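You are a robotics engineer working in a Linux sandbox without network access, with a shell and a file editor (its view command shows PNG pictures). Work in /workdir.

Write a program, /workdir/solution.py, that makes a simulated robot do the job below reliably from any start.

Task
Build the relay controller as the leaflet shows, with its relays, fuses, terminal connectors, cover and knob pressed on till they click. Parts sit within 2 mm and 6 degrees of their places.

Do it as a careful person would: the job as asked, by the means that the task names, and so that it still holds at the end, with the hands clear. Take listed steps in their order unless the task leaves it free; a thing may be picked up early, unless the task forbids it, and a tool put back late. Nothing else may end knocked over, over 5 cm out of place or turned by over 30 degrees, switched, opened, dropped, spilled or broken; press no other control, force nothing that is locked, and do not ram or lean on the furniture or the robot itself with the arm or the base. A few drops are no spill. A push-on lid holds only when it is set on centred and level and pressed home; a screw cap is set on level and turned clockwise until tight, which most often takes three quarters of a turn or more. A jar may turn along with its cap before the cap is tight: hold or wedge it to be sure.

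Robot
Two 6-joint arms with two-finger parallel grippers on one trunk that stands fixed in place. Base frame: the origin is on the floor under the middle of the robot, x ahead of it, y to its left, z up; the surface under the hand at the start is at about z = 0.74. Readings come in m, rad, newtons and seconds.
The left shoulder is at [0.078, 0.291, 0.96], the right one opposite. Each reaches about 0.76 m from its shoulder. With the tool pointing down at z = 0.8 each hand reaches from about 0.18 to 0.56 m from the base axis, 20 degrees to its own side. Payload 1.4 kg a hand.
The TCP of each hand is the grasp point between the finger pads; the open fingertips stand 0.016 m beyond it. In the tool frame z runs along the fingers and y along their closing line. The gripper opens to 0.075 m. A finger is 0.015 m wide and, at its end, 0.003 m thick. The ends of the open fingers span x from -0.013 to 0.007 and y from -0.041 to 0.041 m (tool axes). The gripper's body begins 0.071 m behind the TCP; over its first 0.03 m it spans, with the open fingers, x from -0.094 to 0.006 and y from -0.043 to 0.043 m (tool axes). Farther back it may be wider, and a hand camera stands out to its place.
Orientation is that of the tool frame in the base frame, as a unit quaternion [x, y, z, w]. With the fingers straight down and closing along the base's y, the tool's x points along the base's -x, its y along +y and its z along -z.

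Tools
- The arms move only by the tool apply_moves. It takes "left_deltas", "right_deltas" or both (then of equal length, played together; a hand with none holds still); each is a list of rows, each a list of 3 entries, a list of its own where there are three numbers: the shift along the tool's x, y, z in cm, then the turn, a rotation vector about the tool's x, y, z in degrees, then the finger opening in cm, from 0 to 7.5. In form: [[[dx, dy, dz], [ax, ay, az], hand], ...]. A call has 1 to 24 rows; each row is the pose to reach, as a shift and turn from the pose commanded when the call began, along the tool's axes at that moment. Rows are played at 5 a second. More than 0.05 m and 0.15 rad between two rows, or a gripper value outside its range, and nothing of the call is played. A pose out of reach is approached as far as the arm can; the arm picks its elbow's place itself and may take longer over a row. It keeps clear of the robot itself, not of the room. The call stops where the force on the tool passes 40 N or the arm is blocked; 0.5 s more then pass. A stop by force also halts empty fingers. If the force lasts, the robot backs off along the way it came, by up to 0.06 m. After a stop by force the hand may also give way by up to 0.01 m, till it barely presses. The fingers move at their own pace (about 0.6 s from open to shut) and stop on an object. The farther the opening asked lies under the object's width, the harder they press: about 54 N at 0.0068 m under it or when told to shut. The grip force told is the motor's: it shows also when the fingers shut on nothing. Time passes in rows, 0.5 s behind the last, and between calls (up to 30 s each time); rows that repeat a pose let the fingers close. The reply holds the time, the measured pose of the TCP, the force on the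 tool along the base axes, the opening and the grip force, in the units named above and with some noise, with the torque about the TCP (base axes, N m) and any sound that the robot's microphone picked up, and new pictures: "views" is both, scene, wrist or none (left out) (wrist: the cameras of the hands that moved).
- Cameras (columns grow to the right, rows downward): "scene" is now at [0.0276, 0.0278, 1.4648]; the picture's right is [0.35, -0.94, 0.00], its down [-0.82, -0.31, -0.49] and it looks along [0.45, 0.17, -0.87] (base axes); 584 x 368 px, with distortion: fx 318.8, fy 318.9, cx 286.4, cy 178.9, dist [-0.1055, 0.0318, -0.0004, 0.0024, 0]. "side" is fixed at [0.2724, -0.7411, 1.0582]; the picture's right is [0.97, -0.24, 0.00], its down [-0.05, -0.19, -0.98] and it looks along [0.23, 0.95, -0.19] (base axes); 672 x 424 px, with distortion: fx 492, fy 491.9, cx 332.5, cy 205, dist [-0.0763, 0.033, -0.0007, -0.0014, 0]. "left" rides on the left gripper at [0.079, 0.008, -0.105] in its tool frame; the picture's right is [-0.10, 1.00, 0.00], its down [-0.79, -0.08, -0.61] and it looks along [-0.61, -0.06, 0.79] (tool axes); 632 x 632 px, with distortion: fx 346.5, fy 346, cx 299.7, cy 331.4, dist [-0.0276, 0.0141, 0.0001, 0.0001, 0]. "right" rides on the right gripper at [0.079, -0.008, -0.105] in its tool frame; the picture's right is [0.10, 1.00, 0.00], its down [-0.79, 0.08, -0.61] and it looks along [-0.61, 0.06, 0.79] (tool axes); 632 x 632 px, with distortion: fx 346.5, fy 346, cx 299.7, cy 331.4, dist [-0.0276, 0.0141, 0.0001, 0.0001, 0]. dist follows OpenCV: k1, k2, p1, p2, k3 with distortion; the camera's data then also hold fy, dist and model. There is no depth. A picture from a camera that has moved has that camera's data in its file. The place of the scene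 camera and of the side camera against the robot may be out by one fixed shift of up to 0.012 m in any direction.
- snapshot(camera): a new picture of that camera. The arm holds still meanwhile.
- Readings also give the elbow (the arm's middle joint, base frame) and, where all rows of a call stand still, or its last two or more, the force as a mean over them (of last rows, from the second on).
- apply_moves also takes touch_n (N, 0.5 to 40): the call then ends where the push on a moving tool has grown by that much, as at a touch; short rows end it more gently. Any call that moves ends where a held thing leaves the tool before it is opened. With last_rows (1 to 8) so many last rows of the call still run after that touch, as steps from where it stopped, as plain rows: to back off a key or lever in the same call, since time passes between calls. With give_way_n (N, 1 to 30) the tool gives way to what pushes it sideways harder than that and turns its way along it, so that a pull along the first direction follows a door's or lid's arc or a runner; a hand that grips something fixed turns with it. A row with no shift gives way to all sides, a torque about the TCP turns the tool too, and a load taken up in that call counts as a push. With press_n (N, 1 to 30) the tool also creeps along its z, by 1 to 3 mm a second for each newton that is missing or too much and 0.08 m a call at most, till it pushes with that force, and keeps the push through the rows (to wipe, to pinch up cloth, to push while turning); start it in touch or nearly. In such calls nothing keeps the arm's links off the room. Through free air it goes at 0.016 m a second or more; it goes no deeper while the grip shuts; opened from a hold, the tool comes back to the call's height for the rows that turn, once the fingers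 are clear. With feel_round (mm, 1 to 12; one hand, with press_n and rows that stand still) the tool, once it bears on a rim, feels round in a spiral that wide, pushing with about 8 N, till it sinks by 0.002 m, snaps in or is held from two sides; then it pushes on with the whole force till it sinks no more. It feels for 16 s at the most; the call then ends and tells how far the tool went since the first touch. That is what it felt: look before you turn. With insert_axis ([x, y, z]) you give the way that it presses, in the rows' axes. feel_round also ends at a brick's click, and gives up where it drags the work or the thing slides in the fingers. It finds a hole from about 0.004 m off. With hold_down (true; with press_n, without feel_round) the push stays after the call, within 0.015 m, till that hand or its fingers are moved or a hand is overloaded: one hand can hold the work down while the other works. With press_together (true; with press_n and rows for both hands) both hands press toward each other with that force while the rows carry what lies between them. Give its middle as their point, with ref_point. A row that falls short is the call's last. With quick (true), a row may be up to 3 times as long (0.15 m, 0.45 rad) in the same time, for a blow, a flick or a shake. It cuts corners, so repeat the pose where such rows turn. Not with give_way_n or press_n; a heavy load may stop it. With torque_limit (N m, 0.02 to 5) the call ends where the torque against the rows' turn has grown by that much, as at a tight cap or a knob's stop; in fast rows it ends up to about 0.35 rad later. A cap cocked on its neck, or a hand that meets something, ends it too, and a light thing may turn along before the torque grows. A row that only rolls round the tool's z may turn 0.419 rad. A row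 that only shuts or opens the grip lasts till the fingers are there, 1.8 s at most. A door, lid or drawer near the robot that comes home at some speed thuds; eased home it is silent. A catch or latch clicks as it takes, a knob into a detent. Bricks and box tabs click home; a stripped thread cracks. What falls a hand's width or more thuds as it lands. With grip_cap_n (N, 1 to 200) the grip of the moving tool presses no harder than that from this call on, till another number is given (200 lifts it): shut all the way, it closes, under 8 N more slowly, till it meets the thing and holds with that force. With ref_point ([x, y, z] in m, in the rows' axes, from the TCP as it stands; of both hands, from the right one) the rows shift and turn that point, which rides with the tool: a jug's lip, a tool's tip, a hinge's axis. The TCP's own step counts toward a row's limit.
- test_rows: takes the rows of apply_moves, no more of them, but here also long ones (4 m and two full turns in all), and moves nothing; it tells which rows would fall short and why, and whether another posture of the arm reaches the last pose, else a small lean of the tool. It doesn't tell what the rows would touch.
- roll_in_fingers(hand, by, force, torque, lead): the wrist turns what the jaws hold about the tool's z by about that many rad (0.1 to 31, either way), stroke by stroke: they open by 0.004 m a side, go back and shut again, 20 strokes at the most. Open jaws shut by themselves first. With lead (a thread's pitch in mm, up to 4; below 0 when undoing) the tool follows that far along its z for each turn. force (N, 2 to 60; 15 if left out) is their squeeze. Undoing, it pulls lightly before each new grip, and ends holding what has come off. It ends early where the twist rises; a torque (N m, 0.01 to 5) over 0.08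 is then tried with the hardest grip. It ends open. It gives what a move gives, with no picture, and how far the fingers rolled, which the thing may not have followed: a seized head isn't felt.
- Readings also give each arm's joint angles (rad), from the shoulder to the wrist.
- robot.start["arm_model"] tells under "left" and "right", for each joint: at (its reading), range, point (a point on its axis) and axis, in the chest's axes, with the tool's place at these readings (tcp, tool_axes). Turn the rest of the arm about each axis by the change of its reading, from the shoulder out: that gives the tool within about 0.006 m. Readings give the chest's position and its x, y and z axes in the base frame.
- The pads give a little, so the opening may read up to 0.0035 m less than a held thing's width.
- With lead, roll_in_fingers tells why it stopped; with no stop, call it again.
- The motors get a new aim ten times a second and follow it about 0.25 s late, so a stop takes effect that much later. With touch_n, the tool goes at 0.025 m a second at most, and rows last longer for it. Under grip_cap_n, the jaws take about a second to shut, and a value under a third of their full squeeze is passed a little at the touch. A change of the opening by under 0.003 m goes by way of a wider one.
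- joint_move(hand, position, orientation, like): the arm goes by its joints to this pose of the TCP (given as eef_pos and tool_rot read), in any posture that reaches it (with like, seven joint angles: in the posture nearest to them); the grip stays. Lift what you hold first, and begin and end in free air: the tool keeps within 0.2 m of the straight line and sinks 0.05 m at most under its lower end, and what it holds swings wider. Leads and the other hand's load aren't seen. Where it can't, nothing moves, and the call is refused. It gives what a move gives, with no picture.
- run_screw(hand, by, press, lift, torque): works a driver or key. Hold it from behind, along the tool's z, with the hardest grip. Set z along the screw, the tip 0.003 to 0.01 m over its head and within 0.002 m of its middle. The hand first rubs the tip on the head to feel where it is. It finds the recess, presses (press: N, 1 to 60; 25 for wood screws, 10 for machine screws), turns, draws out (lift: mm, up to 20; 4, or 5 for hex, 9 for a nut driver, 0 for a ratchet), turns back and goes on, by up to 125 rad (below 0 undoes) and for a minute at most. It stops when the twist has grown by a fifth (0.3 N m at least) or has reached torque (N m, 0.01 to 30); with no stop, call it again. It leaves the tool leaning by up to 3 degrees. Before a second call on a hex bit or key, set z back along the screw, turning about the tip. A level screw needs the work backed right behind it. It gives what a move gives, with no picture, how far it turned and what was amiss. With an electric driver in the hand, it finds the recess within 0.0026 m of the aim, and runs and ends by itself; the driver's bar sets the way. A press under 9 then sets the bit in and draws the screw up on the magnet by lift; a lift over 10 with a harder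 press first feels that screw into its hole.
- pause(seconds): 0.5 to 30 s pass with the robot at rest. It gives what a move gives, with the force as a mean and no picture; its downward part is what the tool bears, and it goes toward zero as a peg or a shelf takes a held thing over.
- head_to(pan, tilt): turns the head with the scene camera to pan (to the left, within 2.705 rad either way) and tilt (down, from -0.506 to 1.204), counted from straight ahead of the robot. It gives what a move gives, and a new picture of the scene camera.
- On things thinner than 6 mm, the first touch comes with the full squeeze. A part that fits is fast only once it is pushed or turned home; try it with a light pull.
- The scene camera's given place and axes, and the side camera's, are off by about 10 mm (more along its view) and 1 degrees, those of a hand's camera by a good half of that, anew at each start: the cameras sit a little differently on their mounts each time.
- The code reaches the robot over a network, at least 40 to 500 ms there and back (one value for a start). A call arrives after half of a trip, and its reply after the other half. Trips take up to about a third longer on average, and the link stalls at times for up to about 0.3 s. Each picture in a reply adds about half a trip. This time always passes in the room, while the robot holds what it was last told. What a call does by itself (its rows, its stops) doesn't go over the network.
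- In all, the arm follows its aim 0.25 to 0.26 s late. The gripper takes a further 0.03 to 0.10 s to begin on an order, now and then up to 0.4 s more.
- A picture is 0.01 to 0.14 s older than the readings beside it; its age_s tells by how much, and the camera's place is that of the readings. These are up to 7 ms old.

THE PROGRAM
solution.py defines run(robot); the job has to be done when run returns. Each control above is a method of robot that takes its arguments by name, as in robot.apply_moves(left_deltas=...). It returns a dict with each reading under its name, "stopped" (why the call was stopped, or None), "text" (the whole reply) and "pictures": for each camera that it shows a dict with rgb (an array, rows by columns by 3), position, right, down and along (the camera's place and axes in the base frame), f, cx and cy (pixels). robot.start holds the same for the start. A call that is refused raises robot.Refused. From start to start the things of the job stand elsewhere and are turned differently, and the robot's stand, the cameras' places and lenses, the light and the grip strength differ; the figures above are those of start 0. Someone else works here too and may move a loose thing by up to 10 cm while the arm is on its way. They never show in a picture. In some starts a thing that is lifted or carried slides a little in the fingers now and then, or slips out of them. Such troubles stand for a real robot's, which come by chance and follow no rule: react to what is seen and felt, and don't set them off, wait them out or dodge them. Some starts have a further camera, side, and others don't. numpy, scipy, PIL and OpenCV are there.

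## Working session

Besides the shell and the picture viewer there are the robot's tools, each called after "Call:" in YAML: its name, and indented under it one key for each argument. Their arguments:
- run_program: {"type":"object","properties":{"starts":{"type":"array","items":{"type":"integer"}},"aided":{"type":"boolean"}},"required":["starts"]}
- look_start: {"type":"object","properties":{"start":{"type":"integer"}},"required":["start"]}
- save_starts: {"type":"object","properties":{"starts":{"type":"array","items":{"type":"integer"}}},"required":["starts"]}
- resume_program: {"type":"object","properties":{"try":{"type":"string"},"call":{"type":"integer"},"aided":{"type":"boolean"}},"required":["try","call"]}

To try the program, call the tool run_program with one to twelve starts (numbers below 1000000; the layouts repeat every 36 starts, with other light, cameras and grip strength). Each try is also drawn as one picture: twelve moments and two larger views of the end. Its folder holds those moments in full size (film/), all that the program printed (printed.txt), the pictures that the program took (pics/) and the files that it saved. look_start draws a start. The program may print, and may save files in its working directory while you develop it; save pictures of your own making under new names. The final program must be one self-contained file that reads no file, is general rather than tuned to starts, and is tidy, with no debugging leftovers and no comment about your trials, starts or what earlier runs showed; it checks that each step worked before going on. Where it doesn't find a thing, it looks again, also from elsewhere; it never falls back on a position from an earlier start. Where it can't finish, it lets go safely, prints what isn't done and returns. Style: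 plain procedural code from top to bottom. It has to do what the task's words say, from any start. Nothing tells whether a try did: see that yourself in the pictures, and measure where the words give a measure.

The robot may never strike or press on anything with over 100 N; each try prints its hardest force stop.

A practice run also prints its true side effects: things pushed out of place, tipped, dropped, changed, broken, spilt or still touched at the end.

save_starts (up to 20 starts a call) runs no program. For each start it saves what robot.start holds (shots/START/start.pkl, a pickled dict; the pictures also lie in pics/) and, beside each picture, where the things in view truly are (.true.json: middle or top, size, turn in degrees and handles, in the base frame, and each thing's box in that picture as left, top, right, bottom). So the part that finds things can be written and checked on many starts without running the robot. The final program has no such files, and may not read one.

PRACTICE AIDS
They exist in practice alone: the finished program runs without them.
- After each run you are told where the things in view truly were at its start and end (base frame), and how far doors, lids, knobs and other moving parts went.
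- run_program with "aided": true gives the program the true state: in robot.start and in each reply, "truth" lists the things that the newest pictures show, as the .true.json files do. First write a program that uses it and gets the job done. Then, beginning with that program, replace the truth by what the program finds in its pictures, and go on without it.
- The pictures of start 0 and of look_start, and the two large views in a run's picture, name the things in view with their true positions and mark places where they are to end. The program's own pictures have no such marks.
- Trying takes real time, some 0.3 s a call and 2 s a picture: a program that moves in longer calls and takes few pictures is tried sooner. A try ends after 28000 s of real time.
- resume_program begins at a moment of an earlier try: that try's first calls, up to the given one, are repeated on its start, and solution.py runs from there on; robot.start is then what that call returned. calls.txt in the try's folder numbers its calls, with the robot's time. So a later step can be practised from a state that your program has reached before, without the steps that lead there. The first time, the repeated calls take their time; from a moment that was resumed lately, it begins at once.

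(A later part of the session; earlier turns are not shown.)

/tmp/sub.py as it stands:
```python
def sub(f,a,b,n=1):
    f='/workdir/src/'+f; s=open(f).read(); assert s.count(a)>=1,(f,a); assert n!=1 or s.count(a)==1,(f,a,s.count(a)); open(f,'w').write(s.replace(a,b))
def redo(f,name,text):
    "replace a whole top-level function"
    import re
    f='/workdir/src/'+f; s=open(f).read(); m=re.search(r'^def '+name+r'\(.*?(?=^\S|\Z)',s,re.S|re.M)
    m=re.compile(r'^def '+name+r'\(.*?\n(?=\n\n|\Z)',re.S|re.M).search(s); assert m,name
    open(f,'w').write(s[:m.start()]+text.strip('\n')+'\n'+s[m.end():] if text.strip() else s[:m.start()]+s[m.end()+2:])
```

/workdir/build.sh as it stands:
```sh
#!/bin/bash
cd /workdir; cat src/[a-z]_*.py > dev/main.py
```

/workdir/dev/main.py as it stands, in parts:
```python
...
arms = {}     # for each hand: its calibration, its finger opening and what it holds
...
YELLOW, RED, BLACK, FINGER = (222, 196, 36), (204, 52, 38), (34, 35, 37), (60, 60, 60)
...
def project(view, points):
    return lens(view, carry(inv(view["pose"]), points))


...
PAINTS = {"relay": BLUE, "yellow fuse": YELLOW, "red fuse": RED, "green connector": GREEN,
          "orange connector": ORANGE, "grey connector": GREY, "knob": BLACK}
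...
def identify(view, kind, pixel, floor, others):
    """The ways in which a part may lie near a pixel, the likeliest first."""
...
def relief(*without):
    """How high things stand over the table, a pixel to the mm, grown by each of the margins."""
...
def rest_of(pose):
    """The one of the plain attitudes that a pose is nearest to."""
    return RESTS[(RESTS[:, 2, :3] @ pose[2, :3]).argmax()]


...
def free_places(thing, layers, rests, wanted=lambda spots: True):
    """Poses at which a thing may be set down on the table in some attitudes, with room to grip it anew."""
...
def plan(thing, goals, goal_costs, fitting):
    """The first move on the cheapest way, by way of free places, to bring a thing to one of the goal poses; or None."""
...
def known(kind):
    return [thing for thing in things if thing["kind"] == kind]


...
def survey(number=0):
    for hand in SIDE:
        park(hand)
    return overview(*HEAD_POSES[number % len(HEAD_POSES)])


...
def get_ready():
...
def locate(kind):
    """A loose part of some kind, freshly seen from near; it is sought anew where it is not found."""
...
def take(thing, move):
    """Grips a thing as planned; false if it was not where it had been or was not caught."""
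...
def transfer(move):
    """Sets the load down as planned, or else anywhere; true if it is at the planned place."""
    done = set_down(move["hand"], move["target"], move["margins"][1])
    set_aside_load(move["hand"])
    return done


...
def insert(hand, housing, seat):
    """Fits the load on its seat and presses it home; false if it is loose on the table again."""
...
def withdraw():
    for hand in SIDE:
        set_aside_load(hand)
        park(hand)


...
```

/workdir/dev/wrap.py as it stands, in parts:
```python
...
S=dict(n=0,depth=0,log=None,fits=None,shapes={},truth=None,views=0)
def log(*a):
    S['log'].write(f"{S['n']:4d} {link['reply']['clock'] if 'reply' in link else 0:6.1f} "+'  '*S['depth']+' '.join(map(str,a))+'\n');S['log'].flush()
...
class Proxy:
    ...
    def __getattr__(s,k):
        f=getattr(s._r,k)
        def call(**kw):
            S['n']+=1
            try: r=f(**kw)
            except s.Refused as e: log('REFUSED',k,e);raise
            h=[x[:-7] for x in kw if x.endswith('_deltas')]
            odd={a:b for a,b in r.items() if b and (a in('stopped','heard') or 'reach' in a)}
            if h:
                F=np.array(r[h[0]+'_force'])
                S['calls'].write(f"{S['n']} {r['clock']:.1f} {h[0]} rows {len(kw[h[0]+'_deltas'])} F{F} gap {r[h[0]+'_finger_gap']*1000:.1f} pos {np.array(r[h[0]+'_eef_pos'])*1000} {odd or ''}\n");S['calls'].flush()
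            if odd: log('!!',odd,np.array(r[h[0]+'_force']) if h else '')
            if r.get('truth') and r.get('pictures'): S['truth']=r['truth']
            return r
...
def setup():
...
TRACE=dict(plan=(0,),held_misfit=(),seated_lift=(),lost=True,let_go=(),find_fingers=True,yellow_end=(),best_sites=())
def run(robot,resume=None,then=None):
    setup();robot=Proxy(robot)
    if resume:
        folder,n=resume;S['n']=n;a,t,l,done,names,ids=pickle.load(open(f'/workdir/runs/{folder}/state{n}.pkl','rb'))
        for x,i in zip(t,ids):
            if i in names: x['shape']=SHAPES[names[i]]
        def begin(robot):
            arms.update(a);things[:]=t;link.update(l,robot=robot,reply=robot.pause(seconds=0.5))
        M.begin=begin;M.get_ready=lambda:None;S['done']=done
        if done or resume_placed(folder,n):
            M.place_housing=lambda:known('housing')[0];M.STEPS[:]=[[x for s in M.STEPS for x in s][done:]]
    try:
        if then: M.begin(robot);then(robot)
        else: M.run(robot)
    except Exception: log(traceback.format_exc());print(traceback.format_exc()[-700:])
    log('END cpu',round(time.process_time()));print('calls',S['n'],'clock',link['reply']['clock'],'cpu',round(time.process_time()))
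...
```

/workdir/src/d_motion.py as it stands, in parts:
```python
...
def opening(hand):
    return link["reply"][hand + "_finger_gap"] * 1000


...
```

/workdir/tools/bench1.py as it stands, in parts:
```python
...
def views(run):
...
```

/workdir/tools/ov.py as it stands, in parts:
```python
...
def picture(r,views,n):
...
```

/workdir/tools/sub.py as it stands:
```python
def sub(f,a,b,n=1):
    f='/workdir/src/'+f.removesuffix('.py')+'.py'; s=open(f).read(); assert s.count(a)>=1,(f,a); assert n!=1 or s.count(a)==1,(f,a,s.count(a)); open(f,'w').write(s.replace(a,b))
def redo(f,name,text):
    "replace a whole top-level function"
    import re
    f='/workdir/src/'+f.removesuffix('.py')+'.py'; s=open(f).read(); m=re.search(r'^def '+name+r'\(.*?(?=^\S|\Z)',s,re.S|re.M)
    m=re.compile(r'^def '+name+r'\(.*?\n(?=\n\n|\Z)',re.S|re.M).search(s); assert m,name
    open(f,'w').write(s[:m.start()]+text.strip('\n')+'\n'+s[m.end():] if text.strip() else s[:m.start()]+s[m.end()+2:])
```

View /workdir/v.png

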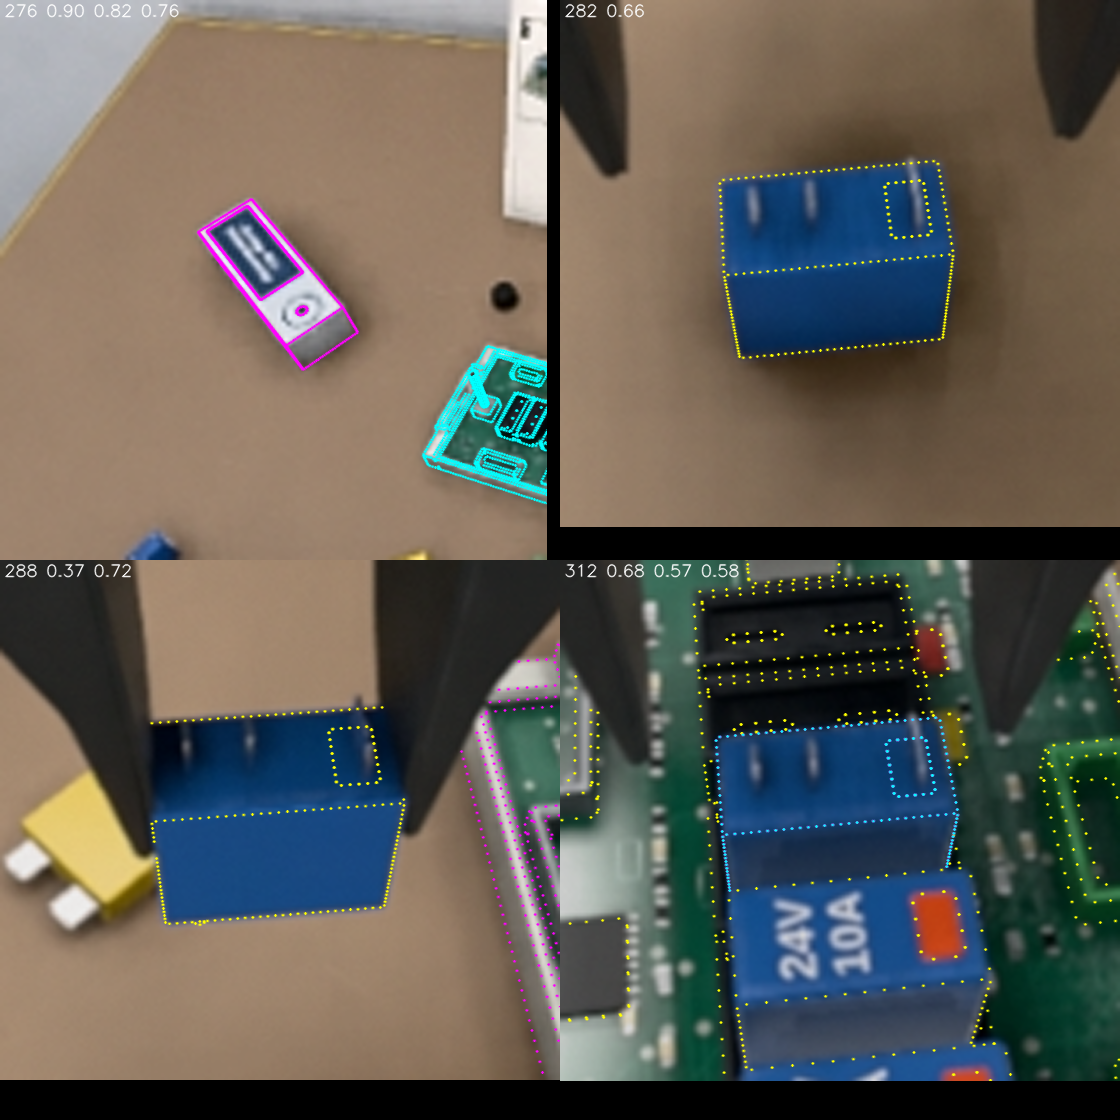

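```bash
cd /workdir; cat src/f_parts.py; sed -n 1,139p src/b_shapes.py
```

```text
# ---------------------------------------------------------------- finding small parts

PAINTS = {"relay": BLUE, "yellow fuse": YELLOW, "red fuse": RED, "green connector": GREEN,
          "orange connector": ORANGE, "grey connector": GREY, "knob": BLACK}
NEUTRAL = 5   # from this index on, the paints have no hue
RESTS = np.array([np.eye(4), turn(Y, 90), turn(Y, -90), turn(X, 90), turn(X, -90), turn(X, 180)])


def sort_colours(tints):
    """For each tint the index of the part in PAINTS that it may belong to, or -1 for the table."""
    samples = [(index, tint(colour)) for index, paint in enumerate(np.array(list(PAINTS.values())))
               for colour in (0.6 * lit(paint, 0 * UP), 1.1 * lit(paint, 0 * UP), 0.8 * paint,
                              1.25 * paint - 20, paint + 45)]
    samples += [(-1, tint(TABLE * gain)) for gain in (0.3, 0.45, 0.7, 1.1)]
    labels, centres = map(np.array, zip(*samples))
    return labels[((centres ** 2).sum(1) - 2 * tints @ centres.T).argmin(-1)]


def resting(shape, attitude, middle, floor):
    """The pose of a part in some attitude, with its main solid's middle over a point and its foot on a floor."""
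    x, y, _ = middle - carry(attitude, [shape["solids"][0][0].mean(0)])[0]
    return shift(x, y, floor - carry(attitude, shape["corners"])[:, 2].min()) @ attitude


def middle_of(thing):
    return carry(thing["pose"], [thing["shape"]["solids"][0][0].mean(0)])[0]


def outline(view, solids, pose, origin, size):
    """The picture of solids as a mask, within a window."""
    mask = np.zeros(tuple(size[::-1]), np.uint8)
    for corners, _, _ in solids:
        pixels = (project(view, carry(pose, corners)) - origin) * 8
        cv2.fillConvexPoly(mask, cv2.convexHull(pixels.astype(np.int32)), 1, shift=3)
    return mask


def agreement(view, shape, pose, others, pixels):
    """How well the colours at some pixels agree with a body, each of whose faces may be lit in its own way."""
    _, paint, normal, owner = render(view["pose"], [(shape, pose)] + list(others), rays(view, pixels))
    seen, wanted, main = sample(view["tint"], pixels), tint(lit(paint, normal)), (paint == shape["solids"][0][1]).all(1)
    merit = np.where(owner < 0, table_likeness(seen), likeness(seen, wanted, 0.3) * (1 - table_likeness(seen)))
    faces = np.where(owner == 0, np.round(normal @ pose[:3, :3]) @ (1, 3, 9), np.nan)
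    for face in np.unique(faces[main & (owner == 0)]):
        on = faces == face
        lighting = np.clip(np.median((seen - wanted)[on & main], 0), -0.45, 0.45)
        close = likeness(seen[on], wanted[on] + np.where(main[on, None], 1, (0, 0, 1)) * lighting,
                         np.where(main[on, None], (0.17, 0.17, 0.08), (0.4, 0.4, 0.15)))
        merit[on] = close * (1 - table_likeness(seen[on]))
    return merit.mean()


def ranked(view, shape, poses, tilt, others, pixels):
    """The fits of a part that start from some poses, the likeliest first."""
    results = [fit(view, shape, pose, slack(pose, UP, 8, 12, 2.5, tilt), others, (5, 3, 2)) for pose in poses]
    for result, pose in zip(results, poses):
        result["merit"] = (result["share"] + 0.15 * pose[2, 2]
                           + 12 * agreement(view, shape, result["pose"], others, pixels))
    return sorted(results, key=lambda result: -result["merit"])


def identify(view, kind, pixel, floor, others):
    """The ways in which a part may lie near a pixel, the likeliest first."""
    shape, own = SHAPES[kind], list(PAINTS).index(kind)
    painted = [solid for solid in shape["solids"] if solid[1] == PAINTS[kind]]
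    spot = ground(view, pixel, floor + 12)
    half = int(26 * view["focal"][0] / norm(spot - view["pose"][:3, 3])) + 3
    size, origin = np.array([2 * half + 1] * 2), np.round(pixel).astype(int) - half
    labels = view["labels"]
    evidence = np.select([labels == own, labels < 0, labels >= NEUTRAL], [1, -1, 0.8 if own >= NEUTRAL else 0.15], -0.1)
    evidence = cv2.getRectSubPix(evidence.astype(np.float32), (3 * half + 1 | 1,) * 2, tuple(map(float, origin + half)))
    guesses = []
    for rest in RESTS:
        for quarter in range(0, 360, 360 if kind == "knob" and abs(rest[2, 2]) > 0.5 else 90):
            tried = []
            for yaw in range(quarter, quarter + 90, 15):
                pose = resting(shape, turn(Z, yaw) @ rest, spot, floor)
                template = outline(view, painted, pose, origin, size).astype(np.float32)
                scores = cv2.matchTemplate(evidence, template, cv2.TM_CCORR)
                moved = np.array(cv2.minMaxLoc(scores)[3]) - (len(scores) - 1) / 2
                tried.append((scores.max(), shift(*(ground(view, pixel + moved, floor + 12) - spot)) @ pose))
            guesses.append(max(tried, key=lambda guess: guess[0]))
    pixels, best = origin + lattice(*[np.arange(0, 2 * half, half / 22)] * 2), max(score for score, _ in guesses)
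    likely = [pose for score, pose in guesses if score >= 0.7 * best or pose[2, 2] > 0.5]
    results = ranked(view, shape, likely, 2, others, pixels)
    if results[0]["share"] < 0.5:   # it may lean on something
        leaning = [resting(shape, result["pose"] @ turn(axis, angle), middle_of(dict(result, shape=shape)), floor)
                   for result in results[:4] for axis in (X, Y, Z)
                   for angle in (-18, 18) if abs(result["pose"][2, axis]) < 0.5]
        likeliest = ranked(view, shape, leaning, 8, others, pixels)[0]
        if likeliest["share"] > 0.6:
            results.insert(0, likeliest)
    return results

# ---------------------------------------------------------------- shapes
# A shape is a union of convex solids, each given by its corners and its colour.

TABLE = np.array([150.0, 125.0, 102.0])
PCB, SOCKET, SLOT = (44, 96, 79), (40, 44, 47), (8, 10, 14)
SHELL, WHITE, NAVY, STEEL = (201, 200, 195), (208, 210, 212), (52, 74, 103), (150, 152, 152)
BLUE, GREEN, ORANGE, GREY = (50, 98, 178), (76, 153, 98), (215, 123, 50), (158, 162, 168)
YELLOW, RED, BLACK, FINGER = (222, 196, 36), (204, 52, 38), (34, 35, 37), (60, 60, 60)


def block(xs, ys, zs, colour, edged=True):
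    return lattice(xs, ys, zs).astype(float), colour, edged


def slab(x, y, half_x, half_y, zs, colour, edged=True):
    return block((x - half_x, x + half_x), (y - half_y, y + half_y), zs, colour, edged)


def patch(x, y, half_x, half_y, z, colour):
    return slab(x, y, half_x, half_y, (z, z + 0.05), colour)


def drum(x, radii, zs, colour, sides=20):
    angles = np.arange(sides) * 2 * np.pi / sides
    return np.array([(x + r * np.cos(a), r * np.sin(a), z) for r, z in zip(radii, zs) for a in angles]), colour, True


def well(x, y, half_x, half_y, wall, height, colour):
    return [solid for s in (-1, 1) for solid in (
        slab(x + s * (half_x - wall / 2), y, wall / 2, half_y, (0, height), colour),
        slab(x, y + s * (half_y - wall / 2), half_x - wall, wall / 2, (0, height), colour))]


def wall(axis, inner, bevel, outer, span, zs):
    """A wall of the housing that faces along an axis, with a lead-in at its inner top edge."""
    low, knee, top = zs
    section = [(inner, low), (inner, knee), (bevel, top), (outer, top), (outer, low)]
    return np.array([(a, b, z) if axis == X else (b, a, z) for a, z in section for b in span], float), SHELL, True


def shape_of(solids, pitch=1.0):
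    """Faces for casting rays, and points along the edges for fitting."""
    faces, points, directions = [], [], []
    for corners, _, edged in solids:
        planes = ConvexHull(corners).equations
        on = np.abs(corners @ planes[:, :3].T + planes[:, 3]) < 1e-6
        distinct = np.unique(on, axis=1, return_index=True)[1]
        on = on[:, distinct].astype(int)
        faces.append(planes[distinct])
        for a, b in zip(*np.nonzero(np.triu(on @ on.T >= 2, 1) * edged)):
            edge = corners[b] - corners[a]
            count = int(norm(edge) / pitch + 0.4)
            points += [corners[a] + edge * (k + 0.5) / count for k in range(count)]
            directions += [unit(edge)] * count
    corners = np.vstack([solid[0] for solid in solids])
    return dict(solids=solids, faces=faces, points=np.array(points), directions=np.array(directions),
                corners=corners, low=corners.min(0), high=corners.max(0))


def board_solids():
    solids = [slab(0, 0, 80, 50, (-1.6, 0), PCB), patch(-74, -35, 4.1, 4.1, 0, YELLOW),
              slab(-12, 37.2, 7, 7, (0, 0.6), SOCKET), slab(63, 0, 7.9, 7.9, (0, 10.7), STEEL),
              drum(63, (2.9, 2.9), (10.7, 53.5), BLACK, 12)]
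    for x in (-66, -45, -24, -3):
        solids += well(x, 0, 9.8, 17.2, 1.3, 10.7, SOCKET) + [slab(x, 0, 8.5, 15.9, (0, 6.9), SOCKET, False)]
        solids += [patch(x, y, half, 0.8, 6.9, SLOT) for y, half in ((-10, 2.9), (-3, 2.9), (10, 4.9))]
    for x, colour in ((20, YELLOW), (37, RED)):
        solids += well(x, 0, 7.3, 17.2, 1.3, 12.6, SOCKET) + [slab(x, 0, 6, 15.9, (0, 8.9), SOCKET, False)]
        solids += [patch(x, y, 0.8, 4.45, 8.9, SLOT) for y in (-8, 8)] + [patch(x, -20.9, 4.7, 2.6, 0, colour)]
    for x, y, half, colour in ((-46, -41, 12.75, GREEN), (0, -41, 12.75, GREEN), (46, -41, 12.75, GREEN),
                               (-46, 41, 7.75, ORANGE), (30, 41, 17.8, GREY)):
        solids += well(x, y, half, 6.65, 2.4, 7.7, colour)
    return solids


def housing_solids():
    solids = [slab(0, 0, 80, 50, (0, 4), (165, 165, 162), False), patch(-85.8, -41, 2.85, 9.7, 16, YELLOW)]
    for s in (-1, 1):
        solids += [wall(X, s * 80.1, s * 82, s * 90, (-54, 54), (0, 14.1, 16)),
                   wall(Y, s * 50.1, s * 52, s * 54, (-80.1, 80.1), (0, 14.1, 16)),
                   wall(X, s * 85.1, s * 87.1, s * 90, (-27.2, 27.2), (16, 20, 22))]
        solids += [wall(Y, t * 27.2, t * 29.2, t * 31.3, (s * 81, s * 90), (16, 20, 22)) for t in (-1, 1)]
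        solids += [slab(0, s * y, 80, 1.5, (4, 8.9), SHELL) for y in (15, 44)]
    return solids


def cover_solids():
    return [slab(0, 0, 85, 27, (0, 36.5), WHITE), patch(-26.4, 0, 53.4, 20.55, 36.5, NAVY),
            drum(63, (4.55, 4.55), (36.5, 36.55), BLACK, 12)]


def relay_solids():
    pins = [slab(0, y, half, 0.6, (0, 6), STEEL) for y, half in ((-10, 2.3), (-3, 2.3), (10, 4.4))]
    return [slab(0, 0, 6.88, 14.4, (6, 31.8), BLUE), patch(0, -9.55, 4, 2.55, 32, RED)] + pins


def fuse_solids(colour):
    return [slab(0, 0, 4.35, 14.4, (8, 29), colour)] + [slab(0, y, 0.4, 4.1, (0, 8), STEEL) for y in (-8, 8)]


def connector_solids(poles, colour):
    half = 1.4 + 2.52 * poles
    holes = [block((x - 1.5, x + 1.5), (-6.95, -6.9), (12.5, 18.5), BLACK)
             for x in 5.1 * (np.arange(poles) - (poles - 1) / 2)]
    return [slab(0, 0, half, 6.9, (7, 24), colour), slab(0, 0, half - 1.35, 4, (0, 7), colour),
            patch(0, -4.7, half - 1, 1.5, 24.2, WHITE)] + holes


# Sections through a finger: its z, the x of its front and back, its thickness, the relief of its back.
FINGER_SECTIONS = np.array([(16, 4.57, -2, 3.3, 1), (13.8, 5.97, -4.76, 2.78, 0), (1.1, 5.84, -16.66, 5.07, 0),
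                            (-15.7, 5.84, -31.76, 8.34, 1), (-42, 6, -60, 24, 2)])


def finger_solids(gap):
    solids = []
    for s in (-1, 1):
        rings = [[(front, s * (gap / 2 + relief), z), (front, s * (gap / 2 + thick), z),
                  (back, s * (gap / 2 + relief), z)]
                 for z, front, back, thick, relief in FINGER_SECTIONS]
        solids += [(np.array(rings[i] + rings[i + 1]), FINGER, i < 3) for i in range(4)]
    return solids


PALM = block((-94, 12), (-62, 62), (-103, -58), FINGER, False)
SHAPES = {
    "housing": shape_of(housing_solids(), 2.5),
    "board": shape_of(board_solids(), 2.0),
    "cover": shape_of(cover_solids(), 2.0),
    "tray": shape_of([slab(0, 0, 105, 90, (0, 13), WHITE)], 2.5),
    "relay": shape_of(relay_solids()),
    "yellow fuse": shape_of(fuse_solids(YELLOW)),
    "red fuse": shape_of(fuse_solids(RED)),
    "green connector": shape_of(connector_solids(4, GREEN)),
    "orange connector": shape_of(connector_solids(2, ORANGE)),
    "grey connector": shape_of(connector_solids(6, GREY)),
    "knob": shape_of([drum(0, (11.2, 9.8), (0, 16), BLACK)]),
}
```

```bash
cd /workdir; for r in runs/036_* runs/042_* runs/045_*; do n=$(basename $r); python tools/lg.py $n | sed -e 's/HEARD: SNAP \[[^]]*\]/SNAP/g' | grep "^#" | awk -v n=$n '{ if ($0 ~ /PUSH_HOME/ || ($0 !~ /SNAP/ && $0 !~ /mount board/ && $0 ~ /mount/)) { s=$0; i=index(s,"PRE"); print n, $3,$4,$5, substr(s, length(s)-110) } }'; done | cut -c1-200; cat tools/idtest.py 2>/dev/null | head -50; ls tools
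```

```text
036_start180 mount red fuse:  .75(-0.1,-0.4,-0°,z5.8) PRE422 .75(-0.1,-0.2,-0°,z2.5) .81 lift=1.81 PUSH_HOME LEFT@430 .81 SNAP .83 lift=1.02
036_start182 mount red fuse: 8.0) .77(0.1,-0.4,0°,z5.6) PRE459 .76(0.0,-0.4,0°,z2.8) .76 lift=2.96 PUSH_HOME LEFT@467 .68 SNAP .66 lift=1.04
036_start184 mount yellow fuse: 8.0) .79(0.1,-0.3,0°,z6.6) PRE401 .76(0.0,-0.4,0°,z2.5) .77 lift=2.95 PUSH_HOME LEFT@409 .76 SNAP .78 lift=1.72
036_start195 mount red fuse: .0) .76(0.3,-0.0,-0°,z6.9) PRE462 .74(0.2,-0.0,0°,z4.2) .80 lift=3.63 PUSH_HOME LEFT@470 .73 SNAP .71 lift=1.02
036_start199 mount yellow fuse: .0) .75(0.1,-0.5,0°,z6.0) PRE428 .72(0.1,-0.5,-0°,z3.7) .74 lift=4.59 PUSH_HOME LEFT@436 .76 SNAP .79 lift=0.73
036_start199 mount red fuse: .0) .77(0.1,-0.6,0°,z6.2) PRE479 .75(0.0,-0.5,-0°,z2.0) .79 lift=2.10 PUSH_HOME LEFT@487 .76 SNAP .79 lift=1.09
036_start201 mount yellow fuse: 8.0) .70(-0.1,0.5,0°,z5.4) PRE442 .72(-0.2,0.6,0°,z4.2) .74 lift=3.44 PUSH_HOME LEFT@450 .80 SNAP .80 lift=0.93
036_start201 mount red fuse: .0) .75(-0.2,0.7,-0°,z5.2) PRE517 .72(-0.2,0.7,0°,z2.8) .78 lift=1.65 PUSH_HOME LEFT@525 .76 SNAP .76 lift=0.61
036_start207 mount yellow fuse: .0) .69(0.4,-0.2,-0°,z6.4) PRE384 .68(0.4,-0.2,0°,z3.2) .72 lift=3.49 PUSH_HOME LEFT@392 .74 SNAP .76 lift=1.58
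036_start207 mount red fuse: .0) .72(0.1,-0.4,-0°,z6.6) PRE455 .72(0.0,-0.5,0°,z5.7) .79 lift=5.15 PUSH_HOME LEFT@463 .68 SNAP .67 lift=0.93
036_start207 mount green connector: NG548 .69(0.1,0.6,-0°,z3.8) PRE556 .68(1.1,0.9,0°,z3.2) .71 lift=None PUSH_HOME LEFT@564 .73 SNAP .70 lift=0.79
036_start213 mount yellow fuse: .0) .65(-0.1,0.3,-0°,z5.5) PRE461 .68(-0.1,0.4,0°,z2.8) .71 lift=3.24 PUSH_HOME LEFT@469 .78 SNAP .70 lift=1.07
036_start213 mount red fuse:  .75(-0.3,-0.2,-0°,z3.9) PRE530 .74(-0.3,-0.3,-0°,z3.0) .75 lift=5.43 PUSH_HOME LEFT@538 .76 SNAP .79 lift=0.96
036_start214 mount red fuse: 8.0) .74(0.2,-0.3,0°,z5.8) PRE441 .71(0.1,-0.2,0°,z4.0) .78 lift=4.79 PUSH_HOME LEFT@449 .81 SNAP .83 lift=1.33
036_start214 mount orange connector: .74(-2.7,-1.4,-0°,z3.8) .81 lift=1.92 PUSH_HOME LEFT@737 .77 .77 lift=None PUSH_HOME LEFT@756 .80 .77 lift=None
042_start253 mount yellow fuse: 6) .78(-0.1,0.1,-0°,z5.3) PRE380 .75(-0.1,-0.0,0°,z1.5) .77 lift=2.42 PUSH_HOME LEFT@388 .79 SNAP .80 lift=1.86
042_start255 mount yellow fuse: 8.0) .73(-0.0,0.2,0°,z6.3) PRE384 .69(-0.0,0.2,0°,z4.1) .76 lift=2.24 PUSH_HOME LEFT@392 .76 SNAP .78 lift=0.86
042_start255 mount red fuse: .0) .75(0.2,-0.0,0°,z6.3) PRE433 .74(0.1,-0.1,-0°,z3.3) .76 lift=2.53 PUSH_HOME LEFT@441 .76 SNAP .78 lift=0.27
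042_start257 mount yellow fuse: 8.0) .74(0.1,-0.5,0°,z6.1) PRE366 .71(0.0,-0.6,0°,z2.4) .75 lift=2.74 PUSH_HOME LEFT@374 .74 SNAP .73 lift=0.78
042_start257 mount red fuse: OPLAN] ir.84 [NOPLAN] ir.84 [NOPLAN] ir.84 [NOPLAN] ir.84 [NOPLAN] ir.84 [NOPLAN] ir.84 [NOPLAN] ir.83 [NOPLAN]
042_start258 mount yellow fuse: 8.0) .74(-0.5,0.1,0°,z5.8) PRE389 .74(-0.5,0.2,0°,z4.3) .72 lift=4.46 PUSH_HOME LEFT@397 .76 SNAP .77 lift=0.92
042_start258 mount red fuse: z8.0) .73(0.1,-0.1,0°,z5.6) PRE460 .73(0.1,0.0,0°,z4.5) .76 lift=4.10 PUSH_HOME LEFT@468 .75 SNAP .70 lift=0.86
042_start259 mount yellow fuse: ,z8.0) .74(0.3,0.2,0°,z6.3) PRE439 .73(0.2,0.2,0°,z1.9) .78 lift=1.52 PUSH_HOME LEFT@447 .78 SNAP .80 lift=1.31
042_start259 mount red fuse: 8.0) .78(0.1,0.7,-0°,z6.2) PRE509 .75(0.1,0.6,-0°,z2.4) .80 lift=1.88 PUSH_HOME LEFT@517 .80 SNAP .81 lift=0.74
042_start260 mount yellow fuse: .0) .73(0.0,-0.6,0°,z6.0) PRE360 .74(0.0,-0.6,-0°,z3.2) .73 lift=3.85 PUSH_HOME LEFT@368 .78 SNAP .80 lift=1.26
042_start260 mount red fuse: ) .74(-0.2,-0.4,0°,z5.8) PRE413 .76(-0.2,-0.5,-0°,z4.4) .83 lift=4.93 PUSH_HOME LEFT@421 .81 SNAP .82 lift=1.21
042_start261 mount yellow fuse: 8.0) .67(0.6,-0.0,0°,z5.7) PRE354 .68(0.6,-0.0,0°,z2.6) .71 lift=2.39 PUSH_HOME LEFT@362 .70 SNAP .74 lift=2.03
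042_start261 mount red fuse: 8.0) .72(-0.8,0.4,0°,z6.7) PRE414 .71(-0.8,0.5,0°,z4.6) .76 lift=4.43 PUSH_HOME LEFT@422 .66 SNAP .70 lift=1.11
042_start263 mount yellow fuse: 0) .75(-0.2,-0.2,0°,z5.6) PRE384 .76(-0.3,-0.2,1°,z1.3) .73 lift=2.73 PUSH_HOME LEFT@392 .73 SNAP .77 lift=2.44
042_start263 mount green connector: OPLAN] ig.77 [NOPLAN] ig.80 [NOPLAN] ig.77 [NOPLAN] ig.80 [NOPLAN] ig.77 [NOPLAN] ig.75 [NOPLAN] ig.79 [NOPLAN]
042_start265 mount red fuse: .0) .75(0.0,-0.1,0°,z5.8) PRE438 .74(-0.0,-0.1,0°,z2.8) .85 lift=2.99 PUSH_HOME LEFT@446 .80 SNAP .84 lift=0.79
042_start266 mount red fuse: 0) .76(-0.1,-0.4,0°,z5.9) PRE459 .76(-0.1,-0.4,0°,z3.4) .82 lift=3.60 PUSH_HOME LEFT@467 .81 SNAP .84 lift=1.06
042_start269 mount yellow fuse:  .76(-0.2,-0.1,-0°,z5.9) PRE413 .73(-0.2,-0.0,-0°,z1.8) .72 lift=2.20 PUSH_HOME LEFT@421 .72 SNAP .79 lift=1.70
045_start270 mount yellow fuse: ,z8.0) .70(0.2,0.1,1°,z6.3) PRE586 .69(0.2,0.2,1°,z4.4) .71 lift=5.05 PUSH_HOME LEFT@594 .80 SNAP .80 lift=1.62
045_start270 mount red fuse: .0) .69(0.2,-0.2,-0°,z5.7) PRE643 .67(0.2,-0.1,0°,z3.2) .77 lift=4.42 PUSH_HOME LEFT@651 .70 SNAP .69 lift=1.67
045_start272 mount yellow fuse: 8.0) .78(-0.4,0.1,0°,z5.7) PRE379 .77(-0.4,0.3,0°,z1.4) .77 lift=1.54 PUSH_HOME LEFT@387 .71 SNAP .68 lift=0.41
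045_start274 mount yellow fuse: 7.8) .72(-0.2,0.6,0°,z5.8) PRE335 .72(-0.2,0.6,0°,z4.0) .72 lift=3.97 PUSH_HOME LEFT@343 .70 SNAP .70 lift=1.08
045_start274 mount red fuse: 8.0) .70(-0.1,0.1,0°,z6.5) PRE407 .69(-0.1,0.3,0°,z3.4) .75 lift=2.64 PUSH_HOME LEFT@415 .71 SNAP .69 lift=0.75
045_start275 mount yellow fuse: ,z8.0) .81(0.3,0.2,0°,z6.5) PRE425 .78(0.3,0.3,0°,z3.5) .81 lift=3.61 PUSH_HOME LEFT@433 .80 SNAP .82 lift=1.41
045_start275 mount red fuse: 8.0) .75(-0.0,0.4,0°,z5.6) PRE502 .73(-0.0,0.4,0°,z1.3) .81 lift=2.09 PUSH_HOME LEFT@510 .82 SNAP .82 lift=1.38
045_start276 mount yellow fuse: 0) .70(-0.1,-0.3,0°,z5.7) PRE332 .70(-0.1,-0.4,0°,z4.5) .72 lift=4.68 PUSH_HOME LEFT@340 .71 SNAP .72 lift=1.36
045_start277 mount yellow fuse: 8.0) .78(0.1,-0.3,0°,z5.5) PRE354 .78(0.0,-0.3,0°,z2.6) .75 lift=2.48 PUSH_HOME LEFT@362 .79 SNAP .77 lift=0.50
045_start277 mount red fuse: 0) .80(-0.1,-0.3,0°,z5.8) PRE433 .77(-0.1,-0.3,0°,z2.5) .86 lift=2.63 PUSH_HOME LEFT@441 .85 SNAP .86 lift=0.98
045_start278 mount yellow fuse: ,z8.0) .68(0.4,0.2,0°,z7.0) PRE418 .68(0.4,0.1,0°,z5.9) .74 lift=4.62 PUSH_HOME LEFT@426 .73 SNAP .76 lift=1.29
045_start278 mount red fuse:  .76(-0.0,-0.3,-0°,z6.5) PRE524 .72(-0.0,-0.2,-0°,z3.2) .77 lift=2.15 PUSH_HOME LEFT@532 .78 SNAP .75 lift=0.76
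045_start280 mount yellow fuse: 0) .71(0.4,-0.3,-0°,z5.6) PRE491 .69(0.3,-0.3,-0°,z2.8) .70 lift=3.79 PUSH_HOME LEFT@499 .70 SNAP .70 lift=1.15
045_start280 mount red fuse: ,z8.0) .73(0.5,0.2,0°,z6.5) PRE571 .71(0.5,0.4,0°,z2.6) .73 lift=2.43 PUSH_HOME LEFT@579 .70 SNAP .67 lift=1.87
045_start281 mount yellow fuse: .0) .71(0.1,-0.3,0°,z5.8) PRE462 .71(0.0,-0.4,-0°,z3.3) .72 lift=3.28 PUSH_HOME LEFT@470 .73 SNAP .75 lift=1.07
045_start281 mount red fuse: 0) .76(0.2,-0.5,-0°,z3.8) PRE537 .72(0.0,-0.4,-0°,z0.3) .76 lift=2.31 PUSH_HOME LEFT@545 .81 SNAP .80 lift=0.78
045_start282 mount red fuse: ) .74(-0.1,-0.4,0°,z5.9) PRE368 .75(-0.1,-0.4,-0°,z1.8) .75 lift=3.02 PUSH_HOME LEFT@376 .80 SNAP .77 lift=2.34
045_start283 mount relay: ir.63  .67(-0.8,0.2,-0°,z2.0) .68 lift=1.19 PUSH_HOME LEFT@312 .84 .82 lift=0.69 PUSH_HOME LEFT@327 .85 .82 lift=0.91
045_start283 mount yellow fuse: ,z8.0) .63(0.3,0.2,0°,z6.2) PRE389 .62(0.3,0.2,0°,z3.1) .69 lift=3.16 PUSH_HOME LEFT@397 .69 SNAP .69 lift=1.39
045_start283 mount red fuse: 8.0) .69(0.5,-0.2,0°,z6.3) PRE464 .70(0.5,-0.2,0°,z4.7) .71 lift=4.27 PUSH_HOME LEFT@472 .72 SNAP .74 lift=1.15
045_start284 mount yellow fuse: 0) .64(-0.0,-0.5,0°,z5.5) PRE403 .65(-0.1,-0.4,0°,z3.2) .68 lift=3.70 PUSH_HOME LEFT@411 .67 SNAP .68 lift=1.28
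045_start284 mount red fuse: z8.0) .73(0.2,0.3,-0°,z6.3) PRE477 .70(0.2,0.3,0°,z4.4) .73 lift=4.34 PUSH_HOME LEFT@485 .74 SNAP .74 lift=0.66
"""idtest.py RUN... : reruns identify on the logged views with a low share"""
import sys,time; sys.path[:0]=['/workdir/dev','/workdir/tools']
from ov import *
np.set_printoptions(precision=1,suppress=True,linewidth=200)
ims=[]
for r in sys.argv[1:]:
    views,fits=load(r)
    for n,F in fits.items():
        for tag,sh,pose,share in F:
            if tag!='identify' or not .1<share<.56: continue
            kind=min(PAINTS,key=lambda k:norm(np.subtract(PAINTS[k],sh['solids'][0][1])))
            v=picture(r,views,n);mid=middle_of(dict(shape=sh,pose=pose));px=project(v,[mid])[0]
            others=v['screens']+[(f[1],f[2]) for f in F if f[0]!='identify' and f[3]>.55]
            t=time.time();b=identify(v,kind,px,740,others)[0];rest=rest_of(b['pose'])
            T=[x for x in views[n][2] or [] if all(w in x['name'] for w in kind.split()) and norm(np.array(x['centre'])*1000-mid)<30]
            print(r,n,kind,f"{share:.2f} -> {b['share']:.2f} lean {slant(b['pose'][2,:3],rest[2,:3]):.0f} tilt {slant(b['pose'][:3,2],UP):.0f} true {[x['tilt'] for x in T]} {time.time()-t:.1f}s")
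            if b['share']>.6: ims.append(draw(v,[(SHAPES[kind],b['pose'])],0,None,30,others))
if ims: cv2.imwrite('/workdir/v.png',sheet(ims[:12],4,(300,300)))
b1.py
b2.py
b3.py
b4.py
b5.py
bench1.py
bench2.py
bias.py
bias2.py
blobtest.py
c1.py
c2.py
dims.py
f1.py
headtest.py
idtest.py
lay.py
lg.py
mont.py
ov.py
plantest.py
s1.py
st.py
sub.py
surveytest.py
t1.py
why.py
wrapfmt.py
z.py
```

```bash
cd /workdir; for f in runs/0[34]*/moves.txt; do grep -H -B1 "held thing left" $f | sed -e 's/runs\///' -e 's/\/moves.txt//' -e "s/{'stopped': 'stopped in//" -e 's/(left hand.*//' -e 's/(right hand.*//' -e 's/F\[[^]]*\]//' | cut -c1-110; done | grep -v "^--" | tail -50
```

```text
031_start112-37 85.5 left rows 4  gap 32.1 pos [568.6 323.4 763.8] 
031_start112:38 88.0 left rows 24  gap 0.0 pos [555.1 354.1 855.9]  row 10 
031_start115-68 133.2 left rows 4  gap 34.1 pos [288.7 456.3 759.3] 
031_start115:69 135.8 left rows 24  gap 0.0 pos [288.5 442.8 854.7]  row 10 
031_start139-52 109.9 left rows 4  gap 32.1 pos [413.3 237.2 762.5] 
031_start139:53 115.8 left rows 24  gap 0.2 pos [396.3 235.4 852.5]  row 24 
031_start139-416 790.3 left rows 10  gap 3.6 pos [416.1 263.9 833.8] 
031_start139:417 792.8 left rows 10  gap 0.3 pos [431.6 285.1 780. ]  row 10 
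031_start142-401 802.2 left rows 10  gap 3.5 pos [359.8 520.3 838.3] 
031_start142:402 805.4 left rows 10  gap 0.0 pos [362.7 528.6 811.6]  row 10 
032_start151-52 121.8 left rows 21  gap 32.0 pos [436.7 323.  852.9] 
032_start151:53 124.7 left rows 10  gap 0.1 pos [443.9 320.5 797.4]  row 10 
036_start184-78 166.5 left rows 4  gap 32.0 pos [569.1 321.3 762.7] 
036_start184:79 169.9 left rows 24  gap 0.2 pos [514.7 367.4 862.4]  row 14 
036_start195-67 136.7 left rows 21  gap 32.3 pos [330.5  62.7 838.9] 
036_start195:68 138.9 left rows 10  gap 0.0 pos [330.4  62.6 800.4]  row 8 
036_start207-285 509.9 left rows 4  gap 27.9 pos [254.6 570.  779.8] 
036_start207:286 512.5 left rows 24  gap 0.0 pos [271.  514.7 863.5]  row 11 
042_start261-653 1526.3 left rows 4  gap 53.3 pos [580.7 409.2 784. ] 
042_start261:654 1529.2 left rows 18  gap 0.0 pos [547.  402.4 880.6]  row 9 
045_start270-886 1599.2 left rows 4  gap 12.2 pos [ 287.2 -243.2  780.5] 
045_start270:887 1604.7 left rows 24  gap 0.2 pos [439.6 291.1 853.3]  row 24 
045_start274-602 1228.2 right rows 4  gap 13.3 pos [ 467.3 -243.7  767. ] 
045_start274:603 1231.0 right rows 24  gap 0.0 pos [ 448.5 -160.8  851.9]  row 11 
045_start280-69 162.1 left rows 4  gap 32.4 pos [435.  208.1 764. ] 
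045_start280:70 164.8 left rows 20  gap 0.0 pos [429.2 214.8 861.3]  row 10 
045_start283-212 391.6 left rows 3  gap 12.8 pos [316.1 487.8 853.1] 
045_start283:213 394.4 left rows 10  gap 0.0 pos [318.5 486.5 799.9]  row 10 
```

```bash
cd /workdir; export OMP_NUM_THREADS=1; python - <<'E'
import sys; sys.path.insert(0,'tools')
from sub import *
sub('f_parts','''    return merit.mean()
''','''    flag = (paint == RED).all(1) & (owner == 0)   # only its flag tells a standing relay from one on its head
    return merit.mean() - 0.1 * (flag.sum() > 5 and merit[flag].mean() < 0.2)
''')
s=open('dev/wrap.py').read()
s=s.replace('''        def call(**kw):
            S['n']+=1
''','''        def call(**kw):
            h=[x[:-7] for x in kw if x.endswith('_deltas')]
            load=h and arms[h[0]]['load']
            if load and S.get('drop') and load['kind'] in PAINTS and len(kw[h[0]+'_deltas'])>=15 and not load.get('dropped') and S['drop'](load):
                load['dropped']=True;rows=kw[h[0]+'_deltas'];j=int(S['rng'].integers(6,len(rows)-2))
                rows=rows[:j]+[[a,b,min(7.5,opening(h[0])/10+2)] for a,b,_ in rows[j:j+2]]
                call(**{h[0]+'_deltas':rows});r=call(**{h[0]+'_deltas':[[[0,0,0],[0,0,0],0]]*4})
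                log('!! DROPTEST',load['kind'],np.array(r[h[0]+'_eef_pos'])*1000);return dict(r,stopped='dropped')
            S['n']+=1
''')
s=s.replace("def run(robot,resume=None,then=None):\n    setup();robot=Proxy(robot)","def run(robot,resume=None,then=None,drop=None):\n    setup();S.update(drop=drop,rng=np.random.default_rng(int(abs(robot.start['left_eef_pos'][0])*1e4)));robot=Proxy(robot)")
open('dev/wrap.py','w').write(s)
E
./build.sh; cat tools/ov.py | head -40; cat > /tmp/id1.py <<'E'
import sys; sys.path[:0]=['/workdir/dev','/workdir/tools']
from ov import *
r='r045_start283';views,fits=load(r);v=picture(r,views,278)
res=identify(v,'relay',project(v,[(268,515.5,753)])[0],740,v['screens'])
for b in res[:5]: print(round(b['merit'],2),round(b['share'],2),b['pose'][:3,3].round(1),b['pose'][2,:3].round(1))
print([x for x in views[278][2] if 'relay' in x['name']])
E
python /tmp/id1.py
```

```text
"""ov.py RUN view[:full] ... : overlays of the fits made in those views -> v.png"""
import sys,glob,pickle,json; sys.path[:0]=['/workdir/dev','/workdir/tools']
from main import *
import main as M
def folder(r): return sorted(glob.glob(f'/workdir/runs/{r}*'))[0]
def load(r):
    f=open(folder(r)+'/fits.pkl','rb');views={};shapes={};fits={}
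    while True:
        try: x=pickle.load(f)
        except Exception: break
        if x[0]=='shape': shapes[x[1]]=x[2]
        elif x[0]=='view': views[x[1]]=x[2:]
        else: fits.setdefault(x[1],[]).append((x[2],shapes[x[3]],x[4],x[5]))
    return views,fits
def picture(r,views,n):
    v=dict(views[n][0]);cam=v['hand'] or 'scene'
    fs=[f for f in sorted(glob.glob(folder(r)+f'/pics/*_{cam}.png'))]
    ns=[k for k in views if (views[k][0]['hand'] or 'scene')==cam]
    off=OFF.setdefault((r,cam),1 if fs[0].split('/')[-1].startswith('000') else 0)
    path=fs[ns.index(n)+off];rgb=cv2.imread(path)[:,:,::-1].copy()
    v['image']=balanced(rgb);v['tint']=tint(v['image']);v['labels']=sort_colours(v['tint']);v['rgb']=rgb
    v['screens']=[(shape_of(finger_solids(views[n][1])+[PALM]),v['tool'])] if v['hand'] else []
    return v
OFF={}
def draw(view,bodies,s=2,box=None,pad=25,others=()):
    im=np.clip(view['image'],0,255).astype(np.uint8)[:,:,::-1]
    if box is None:
        uv=project(view,carry(bodies[0][1],bodies[0][0]['corners']));box=np.r_[np.clip(uv.min(0)-pad,0,view['size']-20),np.clip(uv.max(0)+pad,20,view['size'])].astype(int)
    s=s or 560/max(box[2]-box[0],box[3]-box[1])
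    lo=np.array(box[:2]);im=cv2.resize(im[box[1]:box[3],box[0]:box[2]],None,fx=s,fy=s,interpolation=cv2.INTER_CUBIC)
    for i,(sh,T) in enumerate(bodies):
        for p in expected_edges(view,sh,T,[b for b in bodies if b[0] is not sh]+list(others))[1]:
            cv2.circle(im,tuple((((p-lo+.5)*s-.5)*8).astype(int)),6,[(0,255,255),(255,0,255),(255,255,0)][i%3],-1,cv2.LINE_AA,3)
    return im
def sheet(ims,n,size):
    o=[]
    for im in ims:
        k=min(size[0]/im.shape[1],size[1]/im.shape[0]);a=cv2.resize(im,None,fx=k,fy=k,interpolation=cv2.INTER_AREA)[:size[1],:size[0]]
        b=np.zeros((size[1],size[0],3),np.uint8);b[:a.shape[0],:a.shape[1]]=a;o.append(b)
    while len(o)%n: o=o+[np.zeros_like(o[0])]Traceback (most recent call last):
  File "/tmp/id1.py", line 3, in <module>
    r='r045_start283';views,fits=load(r);v=picture(r,views,278)
                                 ~~~~^^^
  File "/workdir/tools/ov.py", line 7, in load
    f=open(folder(r)+'/fits.pkl','rb');views={};shapes={};fits={}
           ~~~~~~^^^
  File "/workdir/tools/ov.py", line 5, in folder
    def folder(r): return sorted(glob.glob(f'/workdir/runs/{r}*'))[0]
                          ~~~~~~~~~~~~~~~~~~~~~~~~~~~~~~~~~~~~~~~~^^^
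IndexError: list index out of range
```

```bash
cd /workdir; export OMP_NUM_THREADS=1; sed -i "s/r='r045/r='045/" /tmp/id1.py; python /tmp/id1.py; cat > solution.py <<'E'
import sys; sys.path.insert(0,'/workdir/dev')
import wrap
M=wrap.M
def then(robot):
    M.get_ready()
    H=M.known('housing')[0]
    for kind in ['knob','relay','green connector','grey connector','orange connector','red fuse','knob','relay','green connector','knob','relay','knob','relay']:
        try:
            part=M.locate(kind);part['dropped']=False
            places=M.free_places(part,M.relief(part),[M.rest_of(part['pose'])])
            far=M.norm(places[:,:2,3]-part['pose'][:2,3],axis=1)>170
            move=M.plan(part,places[far],wrap.S['rng'].random(far.sum())*30,False)
            if move and M.take(part,move): M.transfer(move)
            M.locate(kind)
        except RuntimeError as e: wrap.log('!! TROUBLE',e)
    M.withdraw();M.survey()
def run(robot): wrap.run(robot,then=then,drop=lambda load:True)
E
```

```text
10.36 0.79 [268.6 515.4 770.7] [ 0. -0. -1.]
10.08 0.57 [268.6 515.4 770.6] [-0.  0. -1.]
9.71 0.35 [281.2 502.2 760.5] [ 0.1 -1.  -0.1]
9.64 0.34 [248.2 521.6 760.3] [-0.2 -1.   0.1]
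9.64 0.28 [283.5 503.9 756.1] [-0.1  1.  -0. ]
[{'name': 'blue plug-in relay', 'centre': [0.41, 0.198, 0.768], 'size': [0.014, 0.029, 0.032], 'yaw': 80.0, 'tilt': 1, 'foot_top_z': [0.752, 0.784]}, {'name': 'blue plug-in relay', 'centre': [0.407, 0.177, 0.768], 'size': [0.014, 0.029, 0.032], 'yaw': 80.0, 'tilt': 0, 'foot_top_z': [0.752, 0.784]}, {'name': 'blue plug-in relay', 'centre': [0.414, 0.218, 0.768], 'size': [0.014, 0.029, 0.032], 'yaw': 80.0, 'tilt': 0, 'foot_top_z': [0.752, 0.784]}, {'name': 'blue plug-in relay', 'centre': [0.266, 0.517, 0.756], 'size': [0.014, 0.029, 0.032], 'yaw': 60.0, 'tilt': 180, 'foot_top_z': [0.74, 0.772]}]
```

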